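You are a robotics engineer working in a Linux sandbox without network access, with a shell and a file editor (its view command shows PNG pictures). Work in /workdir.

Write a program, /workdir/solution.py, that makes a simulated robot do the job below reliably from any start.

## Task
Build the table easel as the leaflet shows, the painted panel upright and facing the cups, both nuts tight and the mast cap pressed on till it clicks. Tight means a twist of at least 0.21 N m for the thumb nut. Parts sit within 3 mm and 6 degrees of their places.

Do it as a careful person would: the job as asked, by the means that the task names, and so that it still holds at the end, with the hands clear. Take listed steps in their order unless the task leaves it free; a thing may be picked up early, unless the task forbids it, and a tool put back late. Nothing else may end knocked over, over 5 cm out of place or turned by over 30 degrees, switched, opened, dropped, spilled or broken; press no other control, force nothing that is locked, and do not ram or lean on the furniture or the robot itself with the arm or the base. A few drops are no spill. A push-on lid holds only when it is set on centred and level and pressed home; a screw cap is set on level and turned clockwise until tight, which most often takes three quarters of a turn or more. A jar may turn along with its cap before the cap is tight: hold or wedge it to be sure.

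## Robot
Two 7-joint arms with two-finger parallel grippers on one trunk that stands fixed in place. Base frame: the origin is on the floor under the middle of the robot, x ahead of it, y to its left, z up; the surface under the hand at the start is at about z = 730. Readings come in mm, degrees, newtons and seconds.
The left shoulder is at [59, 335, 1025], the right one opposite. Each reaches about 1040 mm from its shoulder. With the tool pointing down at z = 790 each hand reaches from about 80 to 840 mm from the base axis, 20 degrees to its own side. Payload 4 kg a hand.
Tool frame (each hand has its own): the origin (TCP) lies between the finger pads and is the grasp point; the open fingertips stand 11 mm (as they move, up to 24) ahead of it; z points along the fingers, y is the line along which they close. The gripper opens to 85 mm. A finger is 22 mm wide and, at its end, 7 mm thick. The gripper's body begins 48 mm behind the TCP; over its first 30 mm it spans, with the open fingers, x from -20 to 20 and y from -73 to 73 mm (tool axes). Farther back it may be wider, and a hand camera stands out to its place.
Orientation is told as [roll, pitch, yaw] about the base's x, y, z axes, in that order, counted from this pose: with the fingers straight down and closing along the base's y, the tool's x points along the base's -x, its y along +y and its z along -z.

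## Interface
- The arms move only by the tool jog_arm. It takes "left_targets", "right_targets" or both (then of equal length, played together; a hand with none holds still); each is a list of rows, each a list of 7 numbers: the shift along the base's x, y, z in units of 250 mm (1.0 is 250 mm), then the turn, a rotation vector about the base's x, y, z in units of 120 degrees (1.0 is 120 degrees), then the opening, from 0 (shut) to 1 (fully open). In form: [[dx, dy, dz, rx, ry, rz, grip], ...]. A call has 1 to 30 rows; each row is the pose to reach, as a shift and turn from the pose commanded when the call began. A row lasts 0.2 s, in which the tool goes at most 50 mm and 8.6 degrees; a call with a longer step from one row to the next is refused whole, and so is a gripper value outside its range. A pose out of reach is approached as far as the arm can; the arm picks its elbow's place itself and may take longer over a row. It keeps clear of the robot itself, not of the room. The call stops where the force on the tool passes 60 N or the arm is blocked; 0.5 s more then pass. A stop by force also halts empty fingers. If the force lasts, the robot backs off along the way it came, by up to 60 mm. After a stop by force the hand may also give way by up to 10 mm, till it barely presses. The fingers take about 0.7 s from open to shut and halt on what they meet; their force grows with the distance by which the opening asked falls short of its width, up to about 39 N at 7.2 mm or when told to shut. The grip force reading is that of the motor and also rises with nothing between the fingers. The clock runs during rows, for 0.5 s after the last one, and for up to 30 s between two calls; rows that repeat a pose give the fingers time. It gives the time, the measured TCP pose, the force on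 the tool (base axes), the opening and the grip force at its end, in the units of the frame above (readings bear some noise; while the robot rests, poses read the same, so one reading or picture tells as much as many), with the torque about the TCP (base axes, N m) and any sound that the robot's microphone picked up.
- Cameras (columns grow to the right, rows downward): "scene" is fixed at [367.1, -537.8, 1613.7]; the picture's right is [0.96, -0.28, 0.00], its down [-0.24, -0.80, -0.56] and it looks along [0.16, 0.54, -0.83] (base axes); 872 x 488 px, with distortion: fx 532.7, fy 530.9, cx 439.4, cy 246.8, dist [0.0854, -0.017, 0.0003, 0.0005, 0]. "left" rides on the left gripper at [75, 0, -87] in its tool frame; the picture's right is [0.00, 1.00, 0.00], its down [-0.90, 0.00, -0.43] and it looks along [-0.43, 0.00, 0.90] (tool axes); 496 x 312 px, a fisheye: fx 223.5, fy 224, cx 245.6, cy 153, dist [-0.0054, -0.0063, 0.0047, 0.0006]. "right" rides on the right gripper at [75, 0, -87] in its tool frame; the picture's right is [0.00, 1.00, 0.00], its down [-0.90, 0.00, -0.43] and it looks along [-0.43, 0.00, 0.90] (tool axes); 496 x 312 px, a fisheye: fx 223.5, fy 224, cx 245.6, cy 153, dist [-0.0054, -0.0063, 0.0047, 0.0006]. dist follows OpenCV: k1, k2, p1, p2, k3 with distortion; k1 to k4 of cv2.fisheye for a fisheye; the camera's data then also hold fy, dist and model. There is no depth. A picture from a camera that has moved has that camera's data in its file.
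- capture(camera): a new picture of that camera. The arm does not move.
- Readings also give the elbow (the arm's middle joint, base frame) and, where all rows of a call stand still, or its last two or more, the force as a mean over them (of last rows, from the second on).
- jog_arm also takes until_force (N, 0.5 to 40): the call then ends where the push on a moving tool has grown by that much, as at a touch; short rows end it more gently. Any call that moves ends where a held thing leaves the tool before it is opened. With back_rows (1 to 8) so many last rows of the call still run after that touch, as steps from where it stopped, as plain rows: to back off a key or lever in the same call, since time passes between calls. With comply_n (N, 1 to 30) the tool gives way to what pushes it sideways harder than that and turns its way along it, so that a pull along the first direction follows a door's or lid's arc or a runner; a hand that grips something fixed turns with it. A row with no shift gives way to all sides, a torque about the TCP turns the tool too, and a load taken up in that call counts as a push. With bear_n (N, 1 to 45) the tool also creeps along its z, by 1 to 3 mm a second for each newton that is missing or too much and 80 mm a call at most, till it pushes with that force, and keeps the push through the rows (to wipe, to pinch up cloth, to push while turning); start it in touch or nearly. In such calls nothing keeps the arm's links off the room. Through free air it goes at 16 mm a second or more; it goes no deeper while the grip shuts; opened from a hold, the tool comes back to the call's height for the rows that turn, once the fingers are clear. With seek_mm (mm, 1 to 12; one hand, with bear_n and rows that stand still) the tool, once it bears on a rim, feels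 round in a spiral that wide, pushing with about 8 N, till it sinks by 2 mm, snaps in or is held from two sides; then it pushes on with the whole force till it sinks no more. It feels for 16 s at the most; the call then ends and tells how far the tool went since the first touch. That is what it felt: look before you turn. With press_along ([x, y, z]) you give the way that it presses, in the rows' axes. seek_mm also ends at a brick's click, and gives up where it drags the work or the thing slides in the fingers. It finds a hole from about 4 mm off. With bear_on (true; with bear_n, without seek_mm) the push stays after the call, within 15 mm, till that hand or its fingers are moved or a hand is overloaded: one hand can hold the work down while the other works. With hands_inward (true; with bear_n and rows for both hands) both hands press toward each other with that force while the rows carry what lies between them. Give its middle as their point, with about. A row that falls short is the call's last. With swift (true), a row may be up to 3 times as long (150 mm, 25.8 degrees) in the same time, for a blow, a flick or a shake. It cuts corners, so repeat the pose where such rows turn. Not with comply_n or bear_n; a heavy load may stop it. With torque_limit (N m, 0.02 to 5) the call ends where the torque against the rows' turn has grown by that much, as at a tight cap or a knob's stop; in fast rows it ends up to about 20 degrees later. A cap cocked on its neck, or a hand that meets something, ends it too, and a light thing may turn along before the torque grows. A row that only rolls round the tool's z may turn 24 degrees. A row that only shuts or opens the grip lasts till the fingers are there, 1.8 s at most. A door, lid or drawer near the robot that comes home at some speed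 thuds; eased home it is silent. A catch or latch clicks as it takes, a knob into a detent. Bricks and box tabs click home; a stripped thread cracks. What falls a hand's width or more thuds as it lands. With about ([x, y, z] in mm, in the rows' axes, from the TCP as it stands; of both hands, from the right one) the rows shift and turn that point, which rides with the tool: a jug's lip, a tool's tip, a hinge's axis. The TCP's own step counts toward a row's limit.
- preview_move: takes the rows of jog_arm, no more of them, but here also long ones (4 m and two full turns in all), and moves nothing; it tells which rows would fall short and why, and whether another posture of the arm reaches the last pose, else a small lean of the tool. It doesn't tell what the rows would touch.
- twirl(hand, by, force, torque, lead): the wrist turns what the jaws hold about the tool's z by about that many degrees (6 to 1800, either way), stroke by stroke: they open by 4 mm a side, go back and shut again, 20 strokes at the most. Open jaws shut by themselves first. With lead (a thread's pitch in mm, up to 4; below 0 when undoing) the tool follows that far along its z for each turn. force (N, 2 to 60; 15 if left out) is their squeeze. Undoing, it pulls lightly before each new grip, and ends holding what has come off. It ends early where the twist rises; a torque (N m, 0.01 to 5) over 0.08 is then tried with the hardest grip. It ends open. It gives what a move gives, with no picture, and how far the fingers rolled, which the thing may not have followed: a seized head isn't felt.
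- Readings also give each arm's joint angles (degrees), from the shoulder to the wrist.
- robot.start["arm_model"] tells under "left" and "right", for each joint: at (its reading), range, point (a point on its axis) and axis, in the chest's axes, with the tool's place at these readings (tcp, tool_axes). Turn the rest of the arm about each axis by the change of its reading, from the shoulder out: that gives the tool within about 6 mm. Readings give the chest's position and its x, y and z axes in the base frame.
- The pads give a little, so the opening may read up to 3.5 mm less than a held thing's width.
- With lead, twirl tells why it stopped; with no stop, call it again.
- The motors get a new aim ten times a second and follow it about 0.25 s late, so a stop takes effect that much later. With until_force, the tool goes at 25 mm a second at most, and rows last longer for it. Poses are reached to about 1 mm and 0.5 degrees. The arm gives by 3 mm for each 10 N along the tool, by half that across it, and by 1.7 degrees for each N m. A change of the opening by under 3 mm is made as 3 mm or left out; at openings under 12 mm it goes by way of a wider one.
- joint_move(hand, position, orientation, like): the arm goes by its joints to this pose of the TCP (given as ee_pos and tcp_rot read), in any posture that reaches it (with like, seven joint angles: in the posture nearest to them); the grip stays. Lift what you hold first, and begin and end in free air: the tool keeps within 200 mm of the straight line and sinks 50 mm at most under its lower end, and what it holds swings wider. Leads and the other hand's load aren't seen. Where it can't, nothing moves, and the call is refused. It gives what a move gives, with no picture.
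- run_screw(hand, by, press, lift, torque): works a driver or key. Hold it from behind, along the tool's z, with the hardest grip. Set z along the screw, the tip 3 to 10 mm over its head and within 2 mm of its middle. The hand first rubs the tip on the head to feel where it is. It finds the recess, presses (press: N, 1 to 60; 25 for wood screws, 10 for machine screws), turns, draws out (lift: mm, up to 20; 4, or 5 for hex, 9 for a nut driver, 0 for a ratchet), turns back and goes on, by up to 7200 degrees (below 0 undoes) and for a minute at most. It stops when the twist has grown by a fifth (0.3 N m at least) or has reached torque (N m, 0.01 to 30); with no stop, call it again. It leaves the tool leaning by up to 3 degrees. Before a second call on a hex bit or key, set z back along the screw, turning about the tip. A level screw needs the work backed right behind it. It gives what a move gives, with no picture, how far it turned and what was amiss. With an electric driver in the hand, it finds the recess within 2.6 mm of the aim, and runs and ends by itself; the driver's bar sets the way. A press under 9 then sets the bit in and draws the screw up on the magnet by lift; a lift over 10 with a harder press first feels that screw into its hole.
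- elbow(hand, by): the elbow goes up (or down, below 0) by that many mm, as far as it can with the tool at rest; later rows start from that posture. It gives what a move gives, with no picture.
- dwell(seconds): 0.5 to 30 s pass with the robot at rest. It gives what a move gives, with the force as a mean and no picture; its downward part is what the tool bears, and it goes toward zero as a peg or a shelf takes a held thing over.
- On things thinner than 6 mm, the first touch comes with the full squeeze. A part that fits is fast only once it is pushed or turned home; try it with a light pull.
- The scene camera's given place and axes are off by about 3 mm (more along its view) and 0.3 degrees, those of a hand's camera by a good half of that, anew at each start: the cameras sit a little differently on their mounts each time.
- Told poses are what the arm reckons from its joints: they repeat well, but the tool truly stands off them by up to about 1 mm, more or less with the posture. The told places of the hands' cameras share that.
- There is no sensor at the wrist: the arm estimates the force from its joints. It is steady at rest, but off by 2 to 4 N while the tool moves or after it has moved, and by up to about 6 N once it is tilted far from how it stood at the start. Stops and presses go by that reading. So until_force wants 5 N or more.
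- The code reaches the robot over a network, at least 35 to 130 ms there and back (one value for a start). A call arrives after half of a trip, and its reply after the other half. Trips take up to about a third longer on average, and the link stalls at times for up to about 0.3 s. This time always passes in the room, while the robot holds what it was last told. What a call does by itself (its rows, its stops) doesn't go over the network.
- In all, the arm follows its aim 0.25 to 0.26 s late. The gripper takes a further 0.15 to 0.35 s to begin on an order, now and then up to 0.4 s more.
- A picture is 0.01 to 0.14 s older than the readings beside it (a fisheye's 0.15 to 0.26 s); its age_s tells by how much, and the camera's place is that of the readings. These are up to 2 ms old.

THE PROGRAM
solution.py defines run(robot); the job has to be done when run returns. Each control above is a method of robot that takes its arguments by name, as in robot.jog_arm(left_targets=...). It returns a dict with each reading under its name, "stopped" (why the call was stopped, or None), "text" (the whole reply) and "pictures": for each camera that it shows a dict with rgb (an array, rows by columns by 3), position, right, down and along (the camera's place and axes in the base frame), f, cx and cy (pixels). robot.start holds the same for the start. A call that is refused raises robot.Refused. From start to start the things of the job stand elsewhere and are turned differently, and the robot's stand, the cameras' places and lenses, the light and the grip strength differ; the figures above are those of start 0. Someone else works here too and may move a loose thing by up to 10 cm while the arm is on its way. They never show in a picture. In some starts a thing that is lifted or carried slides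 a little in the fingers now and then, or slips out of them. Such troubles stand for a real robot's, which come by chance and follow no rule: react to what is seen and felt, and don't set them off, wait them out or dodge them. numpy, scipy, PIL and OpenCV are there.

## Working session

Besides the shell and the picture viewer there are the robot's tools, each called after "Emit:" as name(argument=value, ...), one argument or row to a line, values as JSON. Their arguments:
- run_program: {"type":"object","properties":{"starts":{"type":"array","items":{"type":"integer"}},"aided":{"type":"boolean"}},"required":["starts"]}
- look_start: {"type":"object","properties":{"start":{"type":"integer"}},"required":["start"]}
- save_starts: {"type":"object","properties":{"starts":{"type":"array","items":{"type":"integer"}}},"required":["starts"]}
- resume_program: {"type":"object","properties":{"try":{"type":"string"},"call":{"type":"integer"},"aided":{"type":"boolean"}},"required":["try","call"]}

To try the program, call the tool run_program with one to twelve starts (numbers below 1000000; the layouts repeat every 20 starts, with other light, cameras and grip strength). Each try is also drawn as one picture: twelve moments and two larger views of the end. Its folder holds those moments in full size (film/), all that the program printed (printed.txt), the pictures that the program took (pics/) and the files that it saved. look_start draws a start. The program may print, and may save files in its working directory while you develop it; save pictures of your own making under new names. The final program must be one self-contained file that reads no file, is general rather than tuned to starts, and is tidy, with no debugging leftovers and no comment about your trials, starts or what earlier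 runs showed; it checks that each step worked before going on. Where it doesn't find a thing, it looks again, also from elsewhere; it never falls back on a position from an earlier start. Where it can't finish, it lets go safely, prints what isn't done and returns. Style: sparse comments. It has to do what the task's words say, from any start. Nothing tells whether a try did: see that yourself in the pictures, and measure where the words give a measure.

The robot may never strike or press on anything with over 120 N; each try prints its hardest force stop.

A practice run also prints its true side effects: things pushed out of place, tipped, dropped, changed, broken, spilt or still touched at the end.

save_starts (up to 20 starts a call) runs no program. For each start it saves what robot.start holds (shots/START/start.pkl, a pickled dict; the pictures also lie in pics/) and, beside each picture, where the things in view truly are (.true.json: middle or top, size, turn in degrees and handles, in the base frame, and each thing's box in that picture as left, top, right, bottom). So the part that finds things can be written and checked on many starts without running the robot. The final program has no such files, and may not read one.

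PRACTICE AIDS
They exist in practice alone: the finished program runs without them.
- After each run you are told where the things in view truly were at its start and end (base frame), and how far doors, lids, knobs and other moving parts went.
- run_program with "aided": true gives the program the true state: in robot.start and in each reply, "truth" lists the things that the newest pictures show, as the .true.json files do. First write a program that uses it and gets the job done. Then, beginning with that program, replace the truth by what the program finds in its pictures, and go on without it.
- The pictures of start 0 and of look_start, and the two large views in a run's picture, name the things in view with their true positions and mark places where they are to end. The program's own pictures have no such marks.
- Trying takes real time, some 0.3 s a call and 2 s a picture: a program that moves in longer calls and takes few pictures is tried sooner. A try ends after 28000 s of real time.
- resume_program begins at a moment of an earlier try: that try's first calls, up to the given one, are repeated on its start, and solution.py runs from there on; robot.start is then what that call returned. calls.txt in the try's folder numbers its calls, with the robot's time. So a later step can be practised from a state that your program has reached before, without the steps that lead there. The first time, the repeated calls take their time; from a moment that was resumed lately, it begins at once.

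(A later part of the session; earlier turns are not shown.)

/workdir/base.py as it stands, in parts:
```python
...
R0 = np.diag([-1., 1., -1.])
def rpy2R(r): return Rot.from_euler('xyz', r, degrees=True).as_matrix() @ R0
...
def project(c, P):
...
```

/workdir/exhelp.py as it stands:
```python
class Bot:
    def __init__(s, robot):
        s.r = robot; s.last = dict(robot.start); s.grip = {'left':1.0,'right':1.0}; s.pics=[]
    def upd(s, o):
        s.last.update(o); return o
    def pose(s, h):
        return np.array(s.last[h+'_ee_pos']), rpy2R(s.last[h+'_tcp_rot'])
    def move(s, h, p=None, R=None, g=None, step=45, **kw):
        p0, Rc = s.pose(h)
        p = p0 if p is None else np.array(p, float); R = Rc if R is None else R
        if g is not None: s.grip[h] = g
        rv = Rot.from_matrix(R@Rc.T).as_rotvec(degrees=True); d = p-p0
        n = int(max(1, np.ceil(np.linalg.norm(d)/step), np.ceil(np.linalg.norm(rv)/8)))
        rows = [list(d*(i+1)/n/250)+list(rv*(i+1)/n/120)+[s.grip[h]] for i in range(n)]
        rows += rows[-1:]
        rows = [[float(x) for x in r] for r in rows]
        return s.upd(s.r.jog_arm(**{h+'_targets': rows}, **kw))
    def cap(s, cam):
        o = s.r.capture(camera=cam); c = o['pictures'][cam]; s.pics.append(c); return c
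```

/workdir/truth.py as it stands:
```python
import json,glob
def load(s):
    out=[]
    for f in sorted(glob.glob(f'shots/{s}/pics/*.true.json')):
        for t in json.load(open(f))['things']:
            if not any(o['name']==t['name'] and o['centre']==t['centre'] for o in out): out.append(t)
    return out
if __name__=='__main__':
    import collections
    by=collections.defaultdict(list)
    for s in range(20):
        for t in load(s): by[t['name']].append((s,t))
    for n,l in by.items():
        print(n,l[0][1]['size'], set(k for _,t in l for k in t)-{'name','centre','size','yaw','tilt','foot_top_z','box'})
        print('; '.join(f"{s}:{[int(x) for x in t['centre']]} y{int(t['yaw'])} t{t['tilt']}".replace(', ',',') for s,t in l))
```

View /workdir/tmp/a.png

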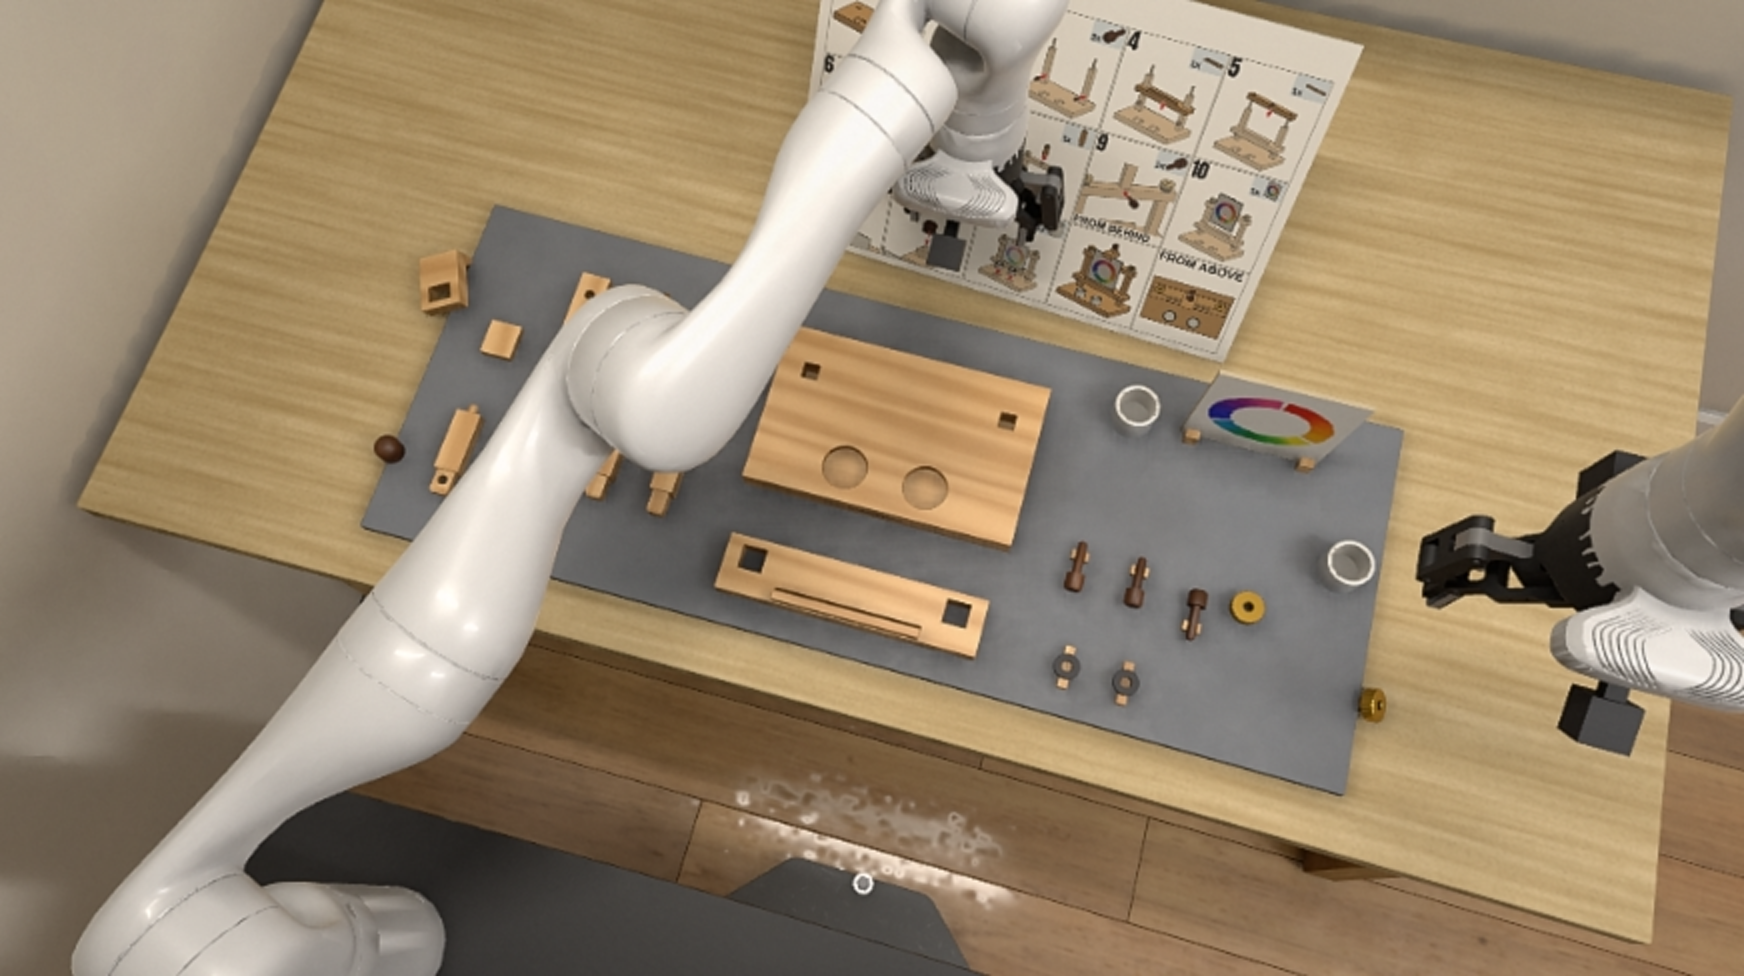

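```bash
cd /workdir; cat base.py exhelp.py > solution.py; cat >> solution.py <<'E'
def run(robot):
    b = Bot(robot)
    R = rpy2R([0,-35,0]); n=np.array([-0.87,0,0.49]); up=np.array([0.49,0,0.87])
    def look(h,y,s,d=165):
        C=np.array([747+y*0.035,y,730])+up*s
        o=b.move(h, C+n*d-R@np.array([75,0,-87]), R)
        print(o['t'],o[h+'_ee_pos'],o['stopped'],o[h+'_ft_force'])
        b.cap(h)
    b.move('right', [450,-350,1080])
    for s in [235,150,70]:
        for y in [160,75,-10]:
            look('left',y,s)
    b.move('left',[450,350,1080],R0)
    for s in [235,150,70]:
        for y in [-100,-185]:
            look('right',y,s)
    b.move('right',[450,-350,1080],R0)
    b.cap('scene')
    pickle.dump(b.pics, open('pics.pkl','wb'))
E
```

```text
(no output)
```

Emit:
run_program(
  starts=[1],
)

```text
start 1: the program ran to its end; ended at 36 s after 34 calls; force stops 0; side effects: none; picture: runs/003_start1/film.png
truly, at the start (base frame, mm): easel upright middle [552.0, 240.0, 752.0], turned -90.0 degrees; thick washer middle [415.0, -135.0, 752.0], turned -90.0 degrees; white water cup middle [559.0, -340.0, 759.0], turned 136.0 degrees; easel upright middle [552.0, 296.0, 752.0], turned -90.0 degrees; thick washer middle [415.0, -185.0, 752.0], turned -90.0 degrees; white water cup middle [651.0, -141.0, 759.0], turned 17.0 degrees; dark peg middle [503.0, -125.0, 750.0], turned -90.0 degrees; dark peg middle [503.0, -177.0, 750.0], turned -90.0 degrees; dark peg middle [487.0, -229.0, 750.0], turned -90.0 degrees; grooved ledge middle [425.0, 55.0, 757.0], turned -90.0 degrees; easel cross rail middle [540.0, 360.0, 753.0], turned 0.0 degrees; short mast middle [462.0, 427.0, 749.0], turned -90.0 degrees; painted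 panel middle [648.0, -245.0, 817.0], turned -90.0 degrees; panel clamp middle [612.0, 495.0, 746.0], turned 111.0 degrees; thumb nut middle [454.0, -384.0, 742.0], turned -116.0 degrees; thumb nut middle [505.0, -270.0, 749.0], turned -13.0 degrees
truly, at the end (base frame, mm): easel upright middle [552.0, 240.0, 752.0], turned -90.0 degrees; thick washer middle [415.0, -135.0, 752.0], turned -90.0 degrees; white water cup middle [559.0, -340.0, 759.0], turned 136.0 degrees; easel upright middle [552.0, 296.0, 752.0], turned -90.0 degrees; thick washer middle [415.0, -185.0, 752.0], turned -90.0 degrees; white water cup middle [651.0, -141.0, 759.0], turned 17.0 degrees; dark peg middle [503.0, -125.0, 750.0], turned -90.0 degrees; dark peg middle [503.0, -177.0, 750.0], turned -90.0 degrees; dark peg middle [487.0, -229.0, 750.0], turned -90.0 degrees; grooved ledge middle [425.0, 55.0, 757.0], turned -90.0 degrees; easel cross rail middle [540.0, 360.0, 753.0], turned 0.0 degrees; short mast middle [462.0, 427.0, 749.0], turned -90.0 degrees; painted panel middle [648.0, -245.0, 817.0], turned -90.0 degrees; panel clamp middle [612.0, 495.0, 746.0], turned 111.0 degrees; thumb nut middle [454.0, -384.0, 742.0], turned -116.0 degrees; thumb nut middle [505.0, -270.0, 749.0], turned -13.0 degrees
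4.0 [835.2, 160.0, 986.9] None [2.7, -2.1, -0.4]
5.4 [833.2, 75.0, 987.8] None [1.9, -1.6, -0.7]
6.9 [828.9, -10.5, 986.3] None [2.2, -1.5, -2.4]
9.7 [794.3, 160.2, 913.4] None [1.8, -2.7, -1.5]
11.7 [790.9, 76.1, 913.6] None [3.6, -0.9, -0.4]
13.1 [787.9, -10.4, 912.8] None [2.0, -1.9, -0.5]
15.8 [754.7, 159.1, 843.5] None [3.0, -2.7, -1.0]
17.2 [751.8, 75.1, 842.9] None [1.6, -1.2, -3.3]
18.7 [749.2, -10.3, 844.3] None [2.8, -1.2, 0.8]
25.2 [826.3, -100.4, 987.3] None [1.9, 1.5, 1.3]
26.7 [823.6, -185.5, 987.5] None [2.1, 1.8, 1.1]
28.3 [785.1, -99.3, 912.8] None [1.8, 2.5, 1.0]
29.6 [781.3, -185.8, 913.1] None [2.2, 1.0, 1.5]
31.3 [745.9, -99.3, 843.9] None [1.5, 1.3, 1.0]
32.7 [743.1, -185.4, 843.5] None [1.3, 2.1, 2.0]
```

```bash
cd /workdir; python3 -c "
from base import *
p=pickle.load(open('runs/003_start1/pics.pkl','rb'))
n=np.array([-0.87,0,0.49]); up=np.array([0.49,0,0.87])
order=[[0,1,2,9,10],[3,4,5,11,12],[6,7,8,13,14]]
for r,s in enumerate([235,150,70]):
  row=[]
  for k,y in zip(order[r],[160,75,-10,-100,-185]):
    C=np.array([747+y*0.035,y,730])+up*s
    u,v=np.meshgrid(np.linspace(55,-55,560),np.linspace(50,-60,560))
    P=C+u[...,None]*np.array([0.035,1,0])+v[...,None]*up
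    m=project(p[k],P).astype(np.float32)
    row.append(cv2.remap(p[k]['rgb'],m[...,0],m[...,1],cv2.INTER_LANCZOS4))
  a=np.vstack([np.hstack(row[:3]),np.hstack(row[3:]+[row[0]*0])])
  cv2.imwrite(f'tmp/l{r}.png',a[...,::-1])
"
```

```text
(no output)
```

View /workdir/tmp/l0.png

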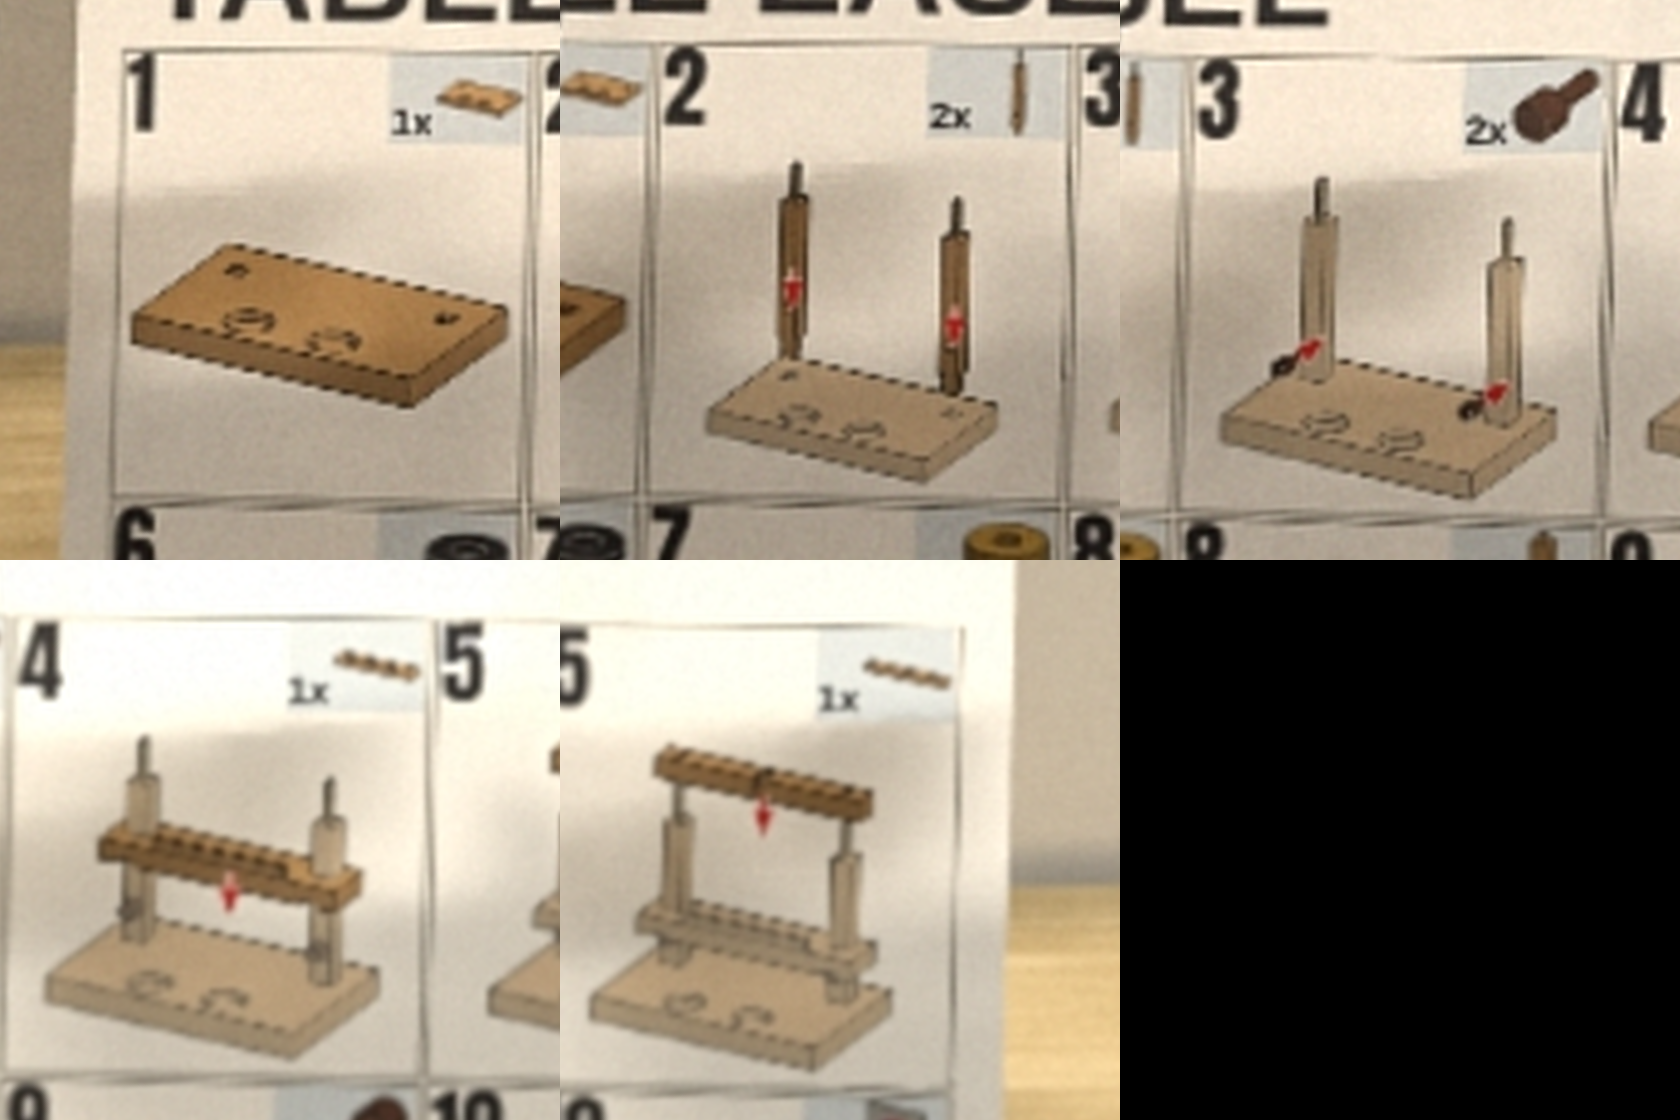

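View /workdir/tmp/l1.png

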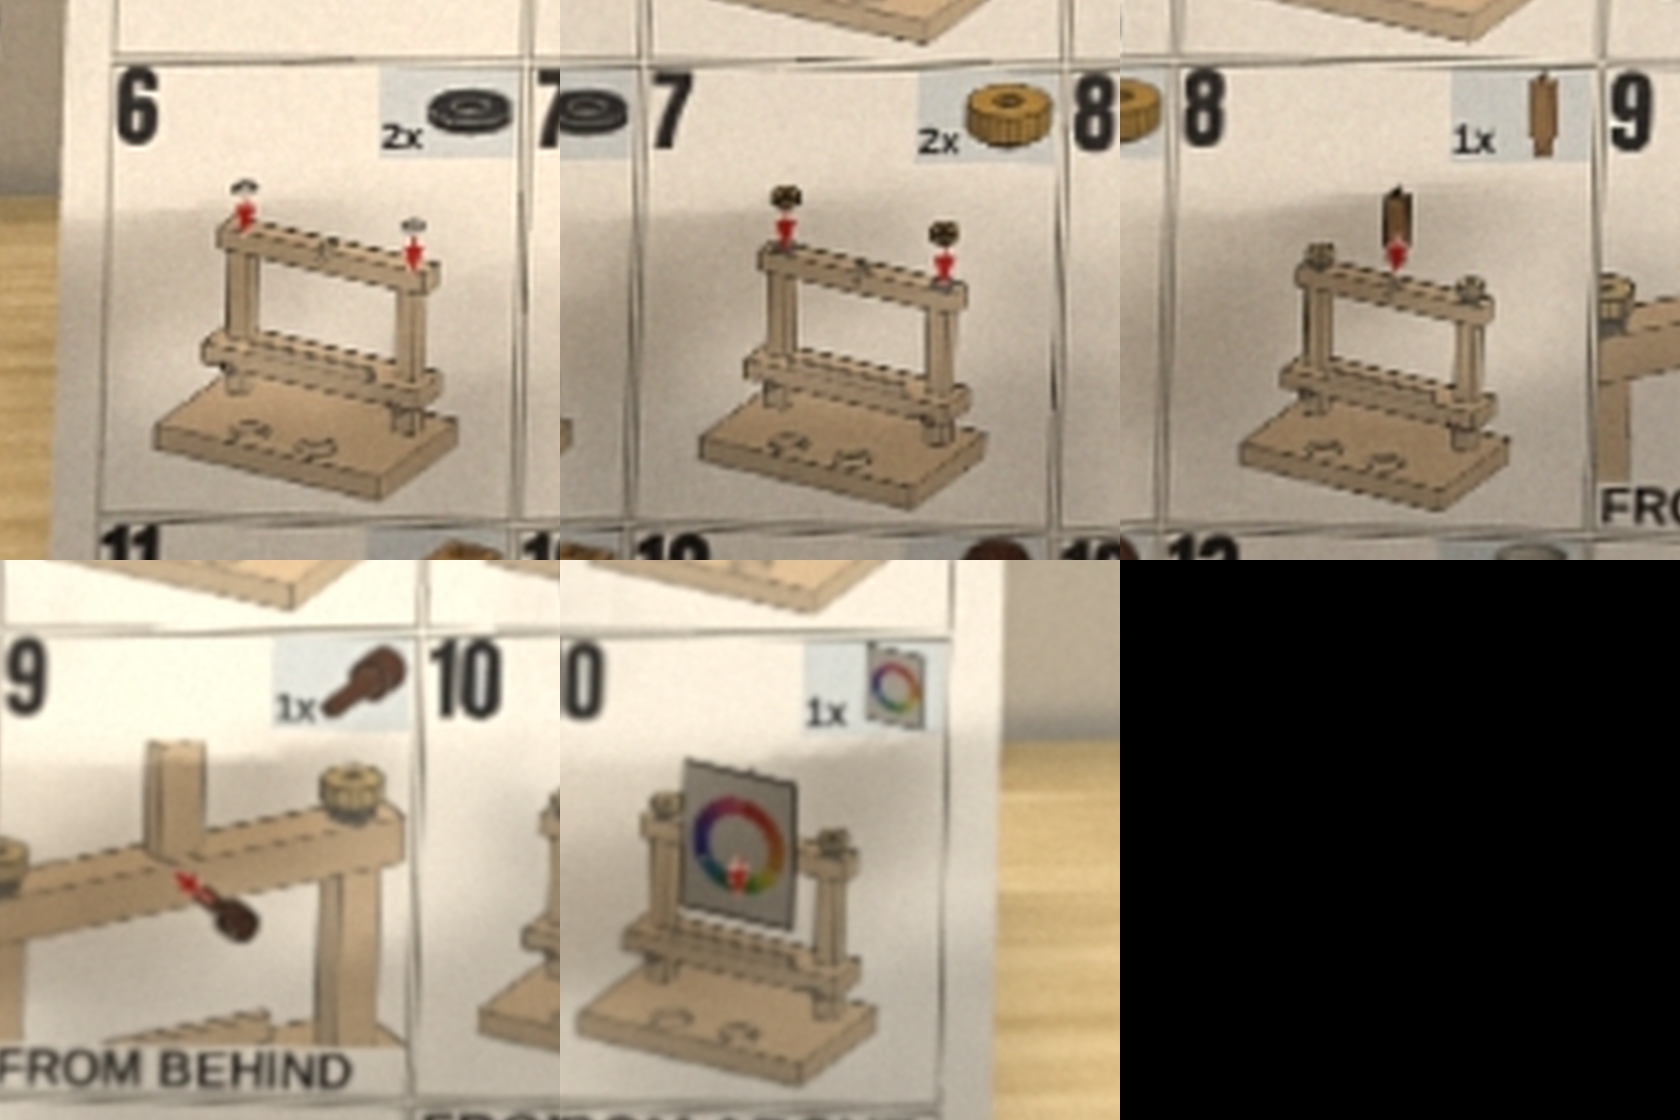

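View /workdir/tmp/l2.png

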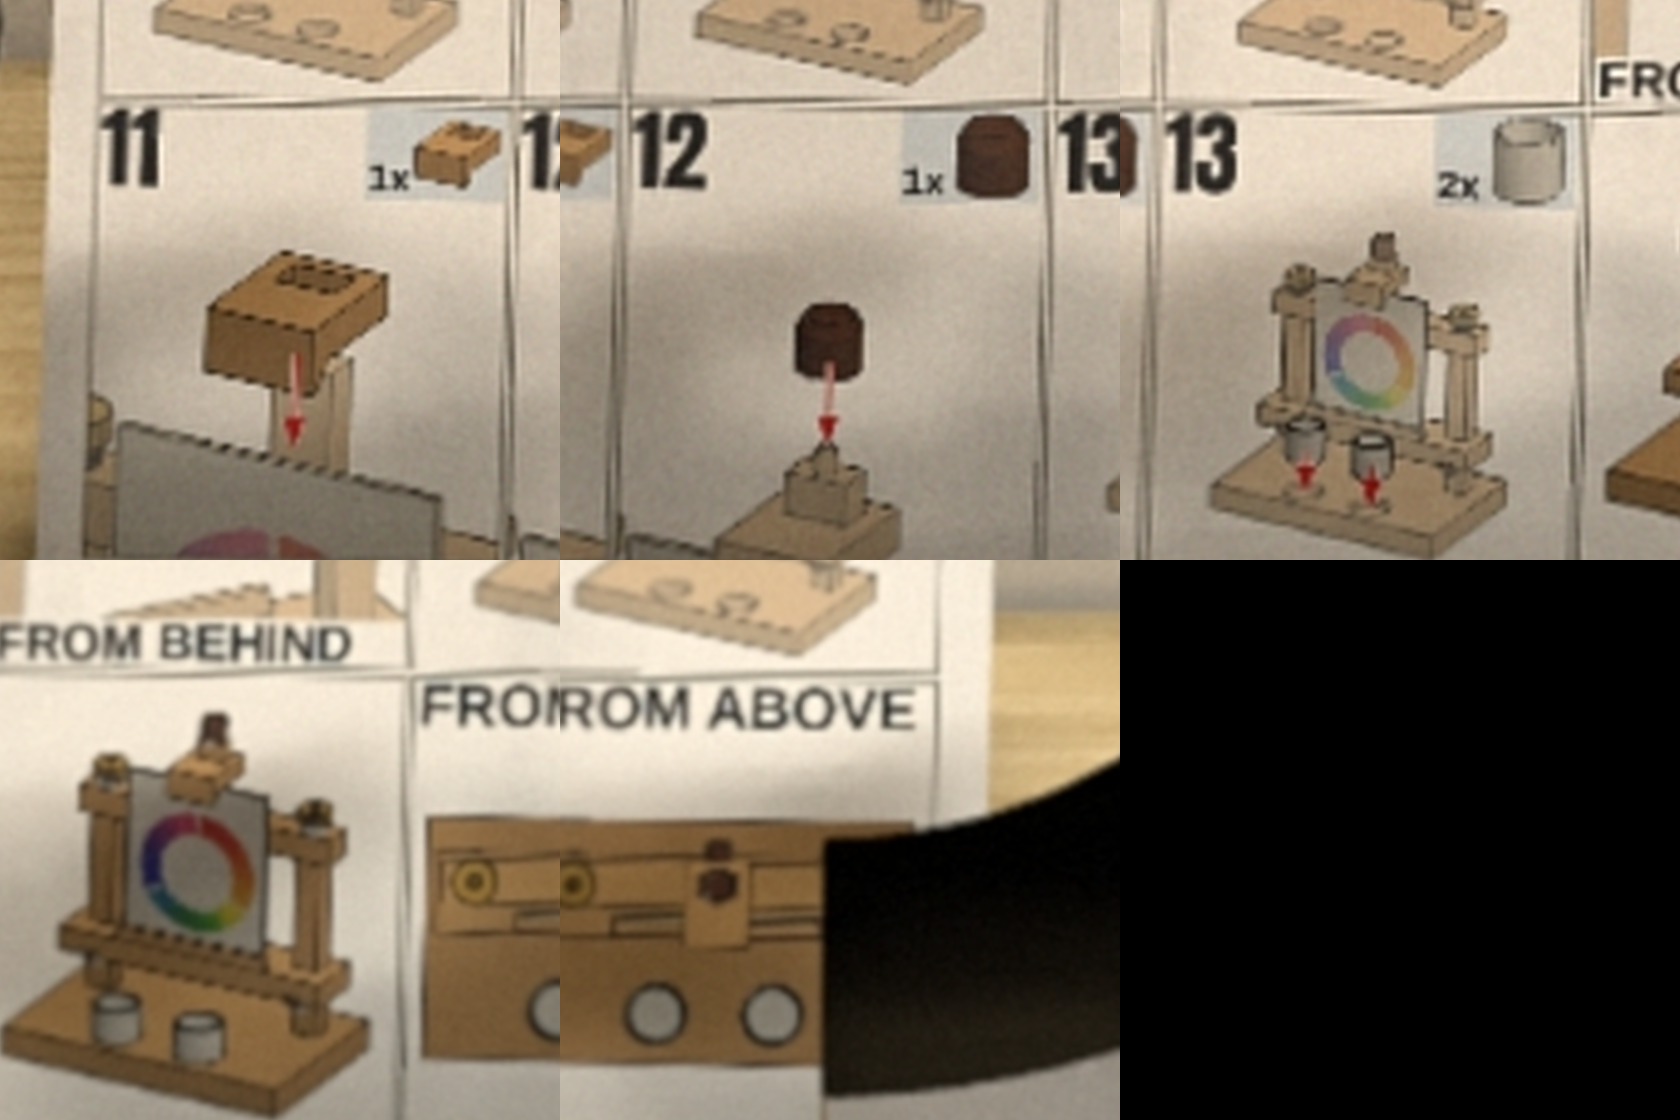

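```bash
cd /workdir
cat base.py exhelp.py > solution.py; cat >> solution.py <<'E'
def run(robot):
    b = Bot(robot)
    def look(h,C,d,pitch=20,yaw=0):
        R=rpy2R([0,pitch,yaw]); al=R@np.array([-0.43,0,0.90])
        o=b.move(h, np.array(C)-al*d-R@np.array([75,0,-87]), R)
        print(len(b.pics),o['t'],o[h+'_ee_pos'],o['stopped'],o[h+'_ft_force'])
        b.cap(h)
    b.move('right', [450,-350,1080])
    for C,d in [((550,300,752),230),((480,268,752),165),((620,268,752),165),((540,360,760),165),((470,400,752),165),((590,460,752),165),((440,490,752),165),
                ((425,140,760),165),((425,55,760),165),((425,-30,760),165),((600,140,766),165),((530,55,766),165),((560,55,766),260)]:
        look('left',C,d)
    b.move('left',[450,350,1080],R0)
    for C,d in [((600,-35,766),165),((500,-170,750),165),((415,-160,750),165),((500,-250,750),165),((450,-380,750),165),((560,-340,760),185)]:
        look('right',C,d)
    for C,d,pi in [((648,-245,810),200,-25),((500,-170,750),175,-20),((415,-160,750),175,-20)]:
        b.move('right',np.array(b.pose('right')[0])*[1,1,0]+[0,0,960])
        look('right',C,d+ (60 if pi==-25 else 0),pi)
    b.move('right',[450,-350,1080],R0)
    for C,d,pi,ya in [((610,495,745),175,-20,0),((610,495,745),175,-20,60),((610,495,745),175,-20,-70),((520,400,750),175,-20,60),((440,500,745),175,-20,60),((425,55,760),175,-20,-80),((460,300,750),175,-20,0)]:
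        look('left',C,d,pi,ya)
    pickle.dump(b.pics, open('pics.pkl','wb'))
E
```

```text
(no output)
```

Emit:
run_program(
  starts=[1],
)

```text
start 1: the program ran to its end; ended at 75 s after 64 calls; force stops 0; side effects: none; picture: runs/004_start1/film.png
truly, at the start (base frame, mm): easel upright middle [552.0, 240.0, 752.0], turned -90.0 degrees; thick washer middle [415.0, -135.0, 752.0], turned -90.0 degrees; white water cup middle [559.0, -340.0, 759.0], turned 136.0 degrees; easel upright middle [552.0, 296.0, 752.0], turned -90.0 degrees; thick washer middle [415.0, -185.0, 752.0], turned -90.0 degrees; white water cup middle [651.0, -141.0, 759.0], turned 17.0 degrees; dark peg middle [503.0, -125.0, 750.0], turned -90.0 degrees; dark peg middle [503.0, -177.0, 750.0], turned -90.0 degrees; dark peg middle [487.0, -229.0, 750.0], turned -90.0 degrees; grooved ledge middle [425.0, 55.0, 757.0], turned -90.0 degrees; easel cross rail middle [540.0, 360.0, 753.0], turned 0.0 degrees; short mast middle [462.0, 427.0, 749.0], turned -90.0 degrees; painted panel middle [648.0, -245.0, 817.0], turned -90.0 degrees; panel clamp middle [612.0, 495.0, 746.0], turned 111.0 degrees; thumb nut middle [454.0, -384.0, 742.0], turned -116.0 degrees; thumb nut middle [505.0, -270.0, 749.0], turned -13.0 degrees
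truly, at the end (base frame, mm): easel upright middle [552.0, 240.0, 752.0], turned -90.0 degrees; thick washer middle [415.0, -135.0, 752.0], turned -90.0 degrees; white water cup middle [559.0, -340.0, 759.0], turned 136.0 degrees; easel upright middle [552.0, 296.0, 752.0], turned -90.0 degrees; thick washer middle [415.0, -185.0, 752.0], turned -90.0 degrees; white water cup middle [651.0, -141.0, 759.0], turned 17.0 degrees; dark peg middle [503.0, -125.0, 750.0], turned -90.0 degrees; dark peg middle [503.0, -177.0, 750.0], turned -90.0 degrees; dark peg middle [487.0, -229.0, 750.0], turned -90.0 degrees; grooved ledge middle [425.0, 55.0, 757.0], turned -90.0 degrees; easel cross rail middle [540.0, 360.0, 753.0], turned 0.0 degrees; short mast middle [462.0, 427.0, 749.0], turned -90.0 degrees; painted panel middle [648.0, -245.0, 817.0], turned -90.0 degrees; panel clamp middle [612.0, 495.0, 746.0], turned 111.0 degrees; thumb nut middle [454.0, -384.0, 742.0], turned -116.0 degrees; thumb nut middle [505.0, -270.0, 749.0], turned -13.0 degrees
0 3.3 [568.7, 300.2, 873.2] None [-2.1, -1.4, 0.6]
1 4.9 [504.6, 267.4, 808.2] None [-1.5, -2.1, -0.2]
2 6.7 [645.4, 268.2, 808.5] None [-0.3, -0.7, -1.0]
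3 8.3 [564.3, 360.3, 816.2] None [-1.6, -2.8, 1.5]
4 9.8 [495.0, 400.0, 808.3] None [-0.6, -2.1, -0.4]
5 11.4 [615.0, 459.1, 807.9] None [-3.0, -2.9, 3.0]
6 13.3 [464.4, 490.3, 809.3] None [-1.0, -1.7, 0.6]
7 15.9 [450.2, 140.0, 815.7] None [-0.4, -1.6, 3.0]
8 17.4 [449.3, 55.0, 816.9] None [-1.6, -0.9, -0.6]
9 18.8 [449.9, -29.7, 816.6] None [-1.2, -1.4, 1.4]
10 21.0 [624.9, 140.1, 821.6] None [-0.5, -0.6, 1.7]
11 22.7 [554.5, 54.5, 822.8] None [-1.2, -2.8, 1.6]
12 24.2 [575.8, 55.2, 917.5] None [-1.4, -1.1, 1.3]
13 31.4 [622.8, -35.7, 822.3] None [-0.9, -0.7, -1.5]
14 33.7 [526.3, -169.6, 806.9] None [-0.5, 1.4, -2.0]
15 35.1 [440.1, -160.5, 806.0] None [-0.8, 0.3, -1.2]
16 36.6 [525.0, -249.8, 805.8] None [-1.6, 0.9, -1.3]
17 38.4 [474.4, -379.5, 807.2] None [-0.5, 0.5, -0.5]
18 40.0 [583.2, -339.9, 836.1] None [-2.1, 0.9, -1.9]
19 43.6 [552.0, -245.4, 927.0] None [0.9, 2.3, 0.7]
20 46.4 [475.7, -170.1, 816.0] None [1.6, 1.0, 0.4]
21 49.9 [390.8, -159.6, 816.2] None [1.4, 0.9, 0.2]
22 55.2 [585.1, 494.8, 811.2] None [2.8, -2.6, -0.7]
23 57.8 [598.1, 474.2, 811.2] None [2.4, -1.7, 0.9]
24 62.0 [599.6, 489.2, 812.1] stopped in row 12 (left hand): the arm was blocked; the commanded pose is now the measured one [3.0, -1.1, 1.7]
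25 65.3 [508.2, 378.4, 816.5] None [0.8, -3.0, 1.3]
26 66.8 [426.8, 479.6, 811.1] None [-0.9, -2.9, -1.1]
27 71.5 [421.1, 78.2, 826.1] None [2.6, -0.5, 0.7]
28 74.5 [436.1, 300.6, 816.6] None [0.0, -1.9, -0.2]
```

```bash
cd /workdir; cat > mont.py <<'E'
import sys,pickle,cv2,numpy as np
def mont(ims,out='tmp/a.png',cols=2,s=1.7):
    ims=[cv2.resize(i,None,fx=s,fy=s,interpolation=cv2.INTER_CUBIC) for i in ims]
    while len(ims)%cols: ims.append(ims[0]*0)
    a=np.vstack([np.hstack(ims[i:i+cols]) for i in range(0,len(ims),cols)])
    cv2.imwrite(out,a[...,::-1])
if __name__=='__main__':
    p=pickle.load(open(sys.argv[1],'rb'))
    mont([p[int(i)]['rgb'][:240] for i in sys.argv[3:]],sys.argv[2])
E
python3 mont.py runs/004_start1/pics.pkl tmp/a.png 0 1 2 3 4 5;  python3 mont.py runs/004_start1/pics.pkl tmp/b.png 8 12 14 15 17 18; python3 mont.py runs/004_start1/pics.pkl tmp/c.png 19 20 21 22 23 25 26 27
```

```text
(no output)
```

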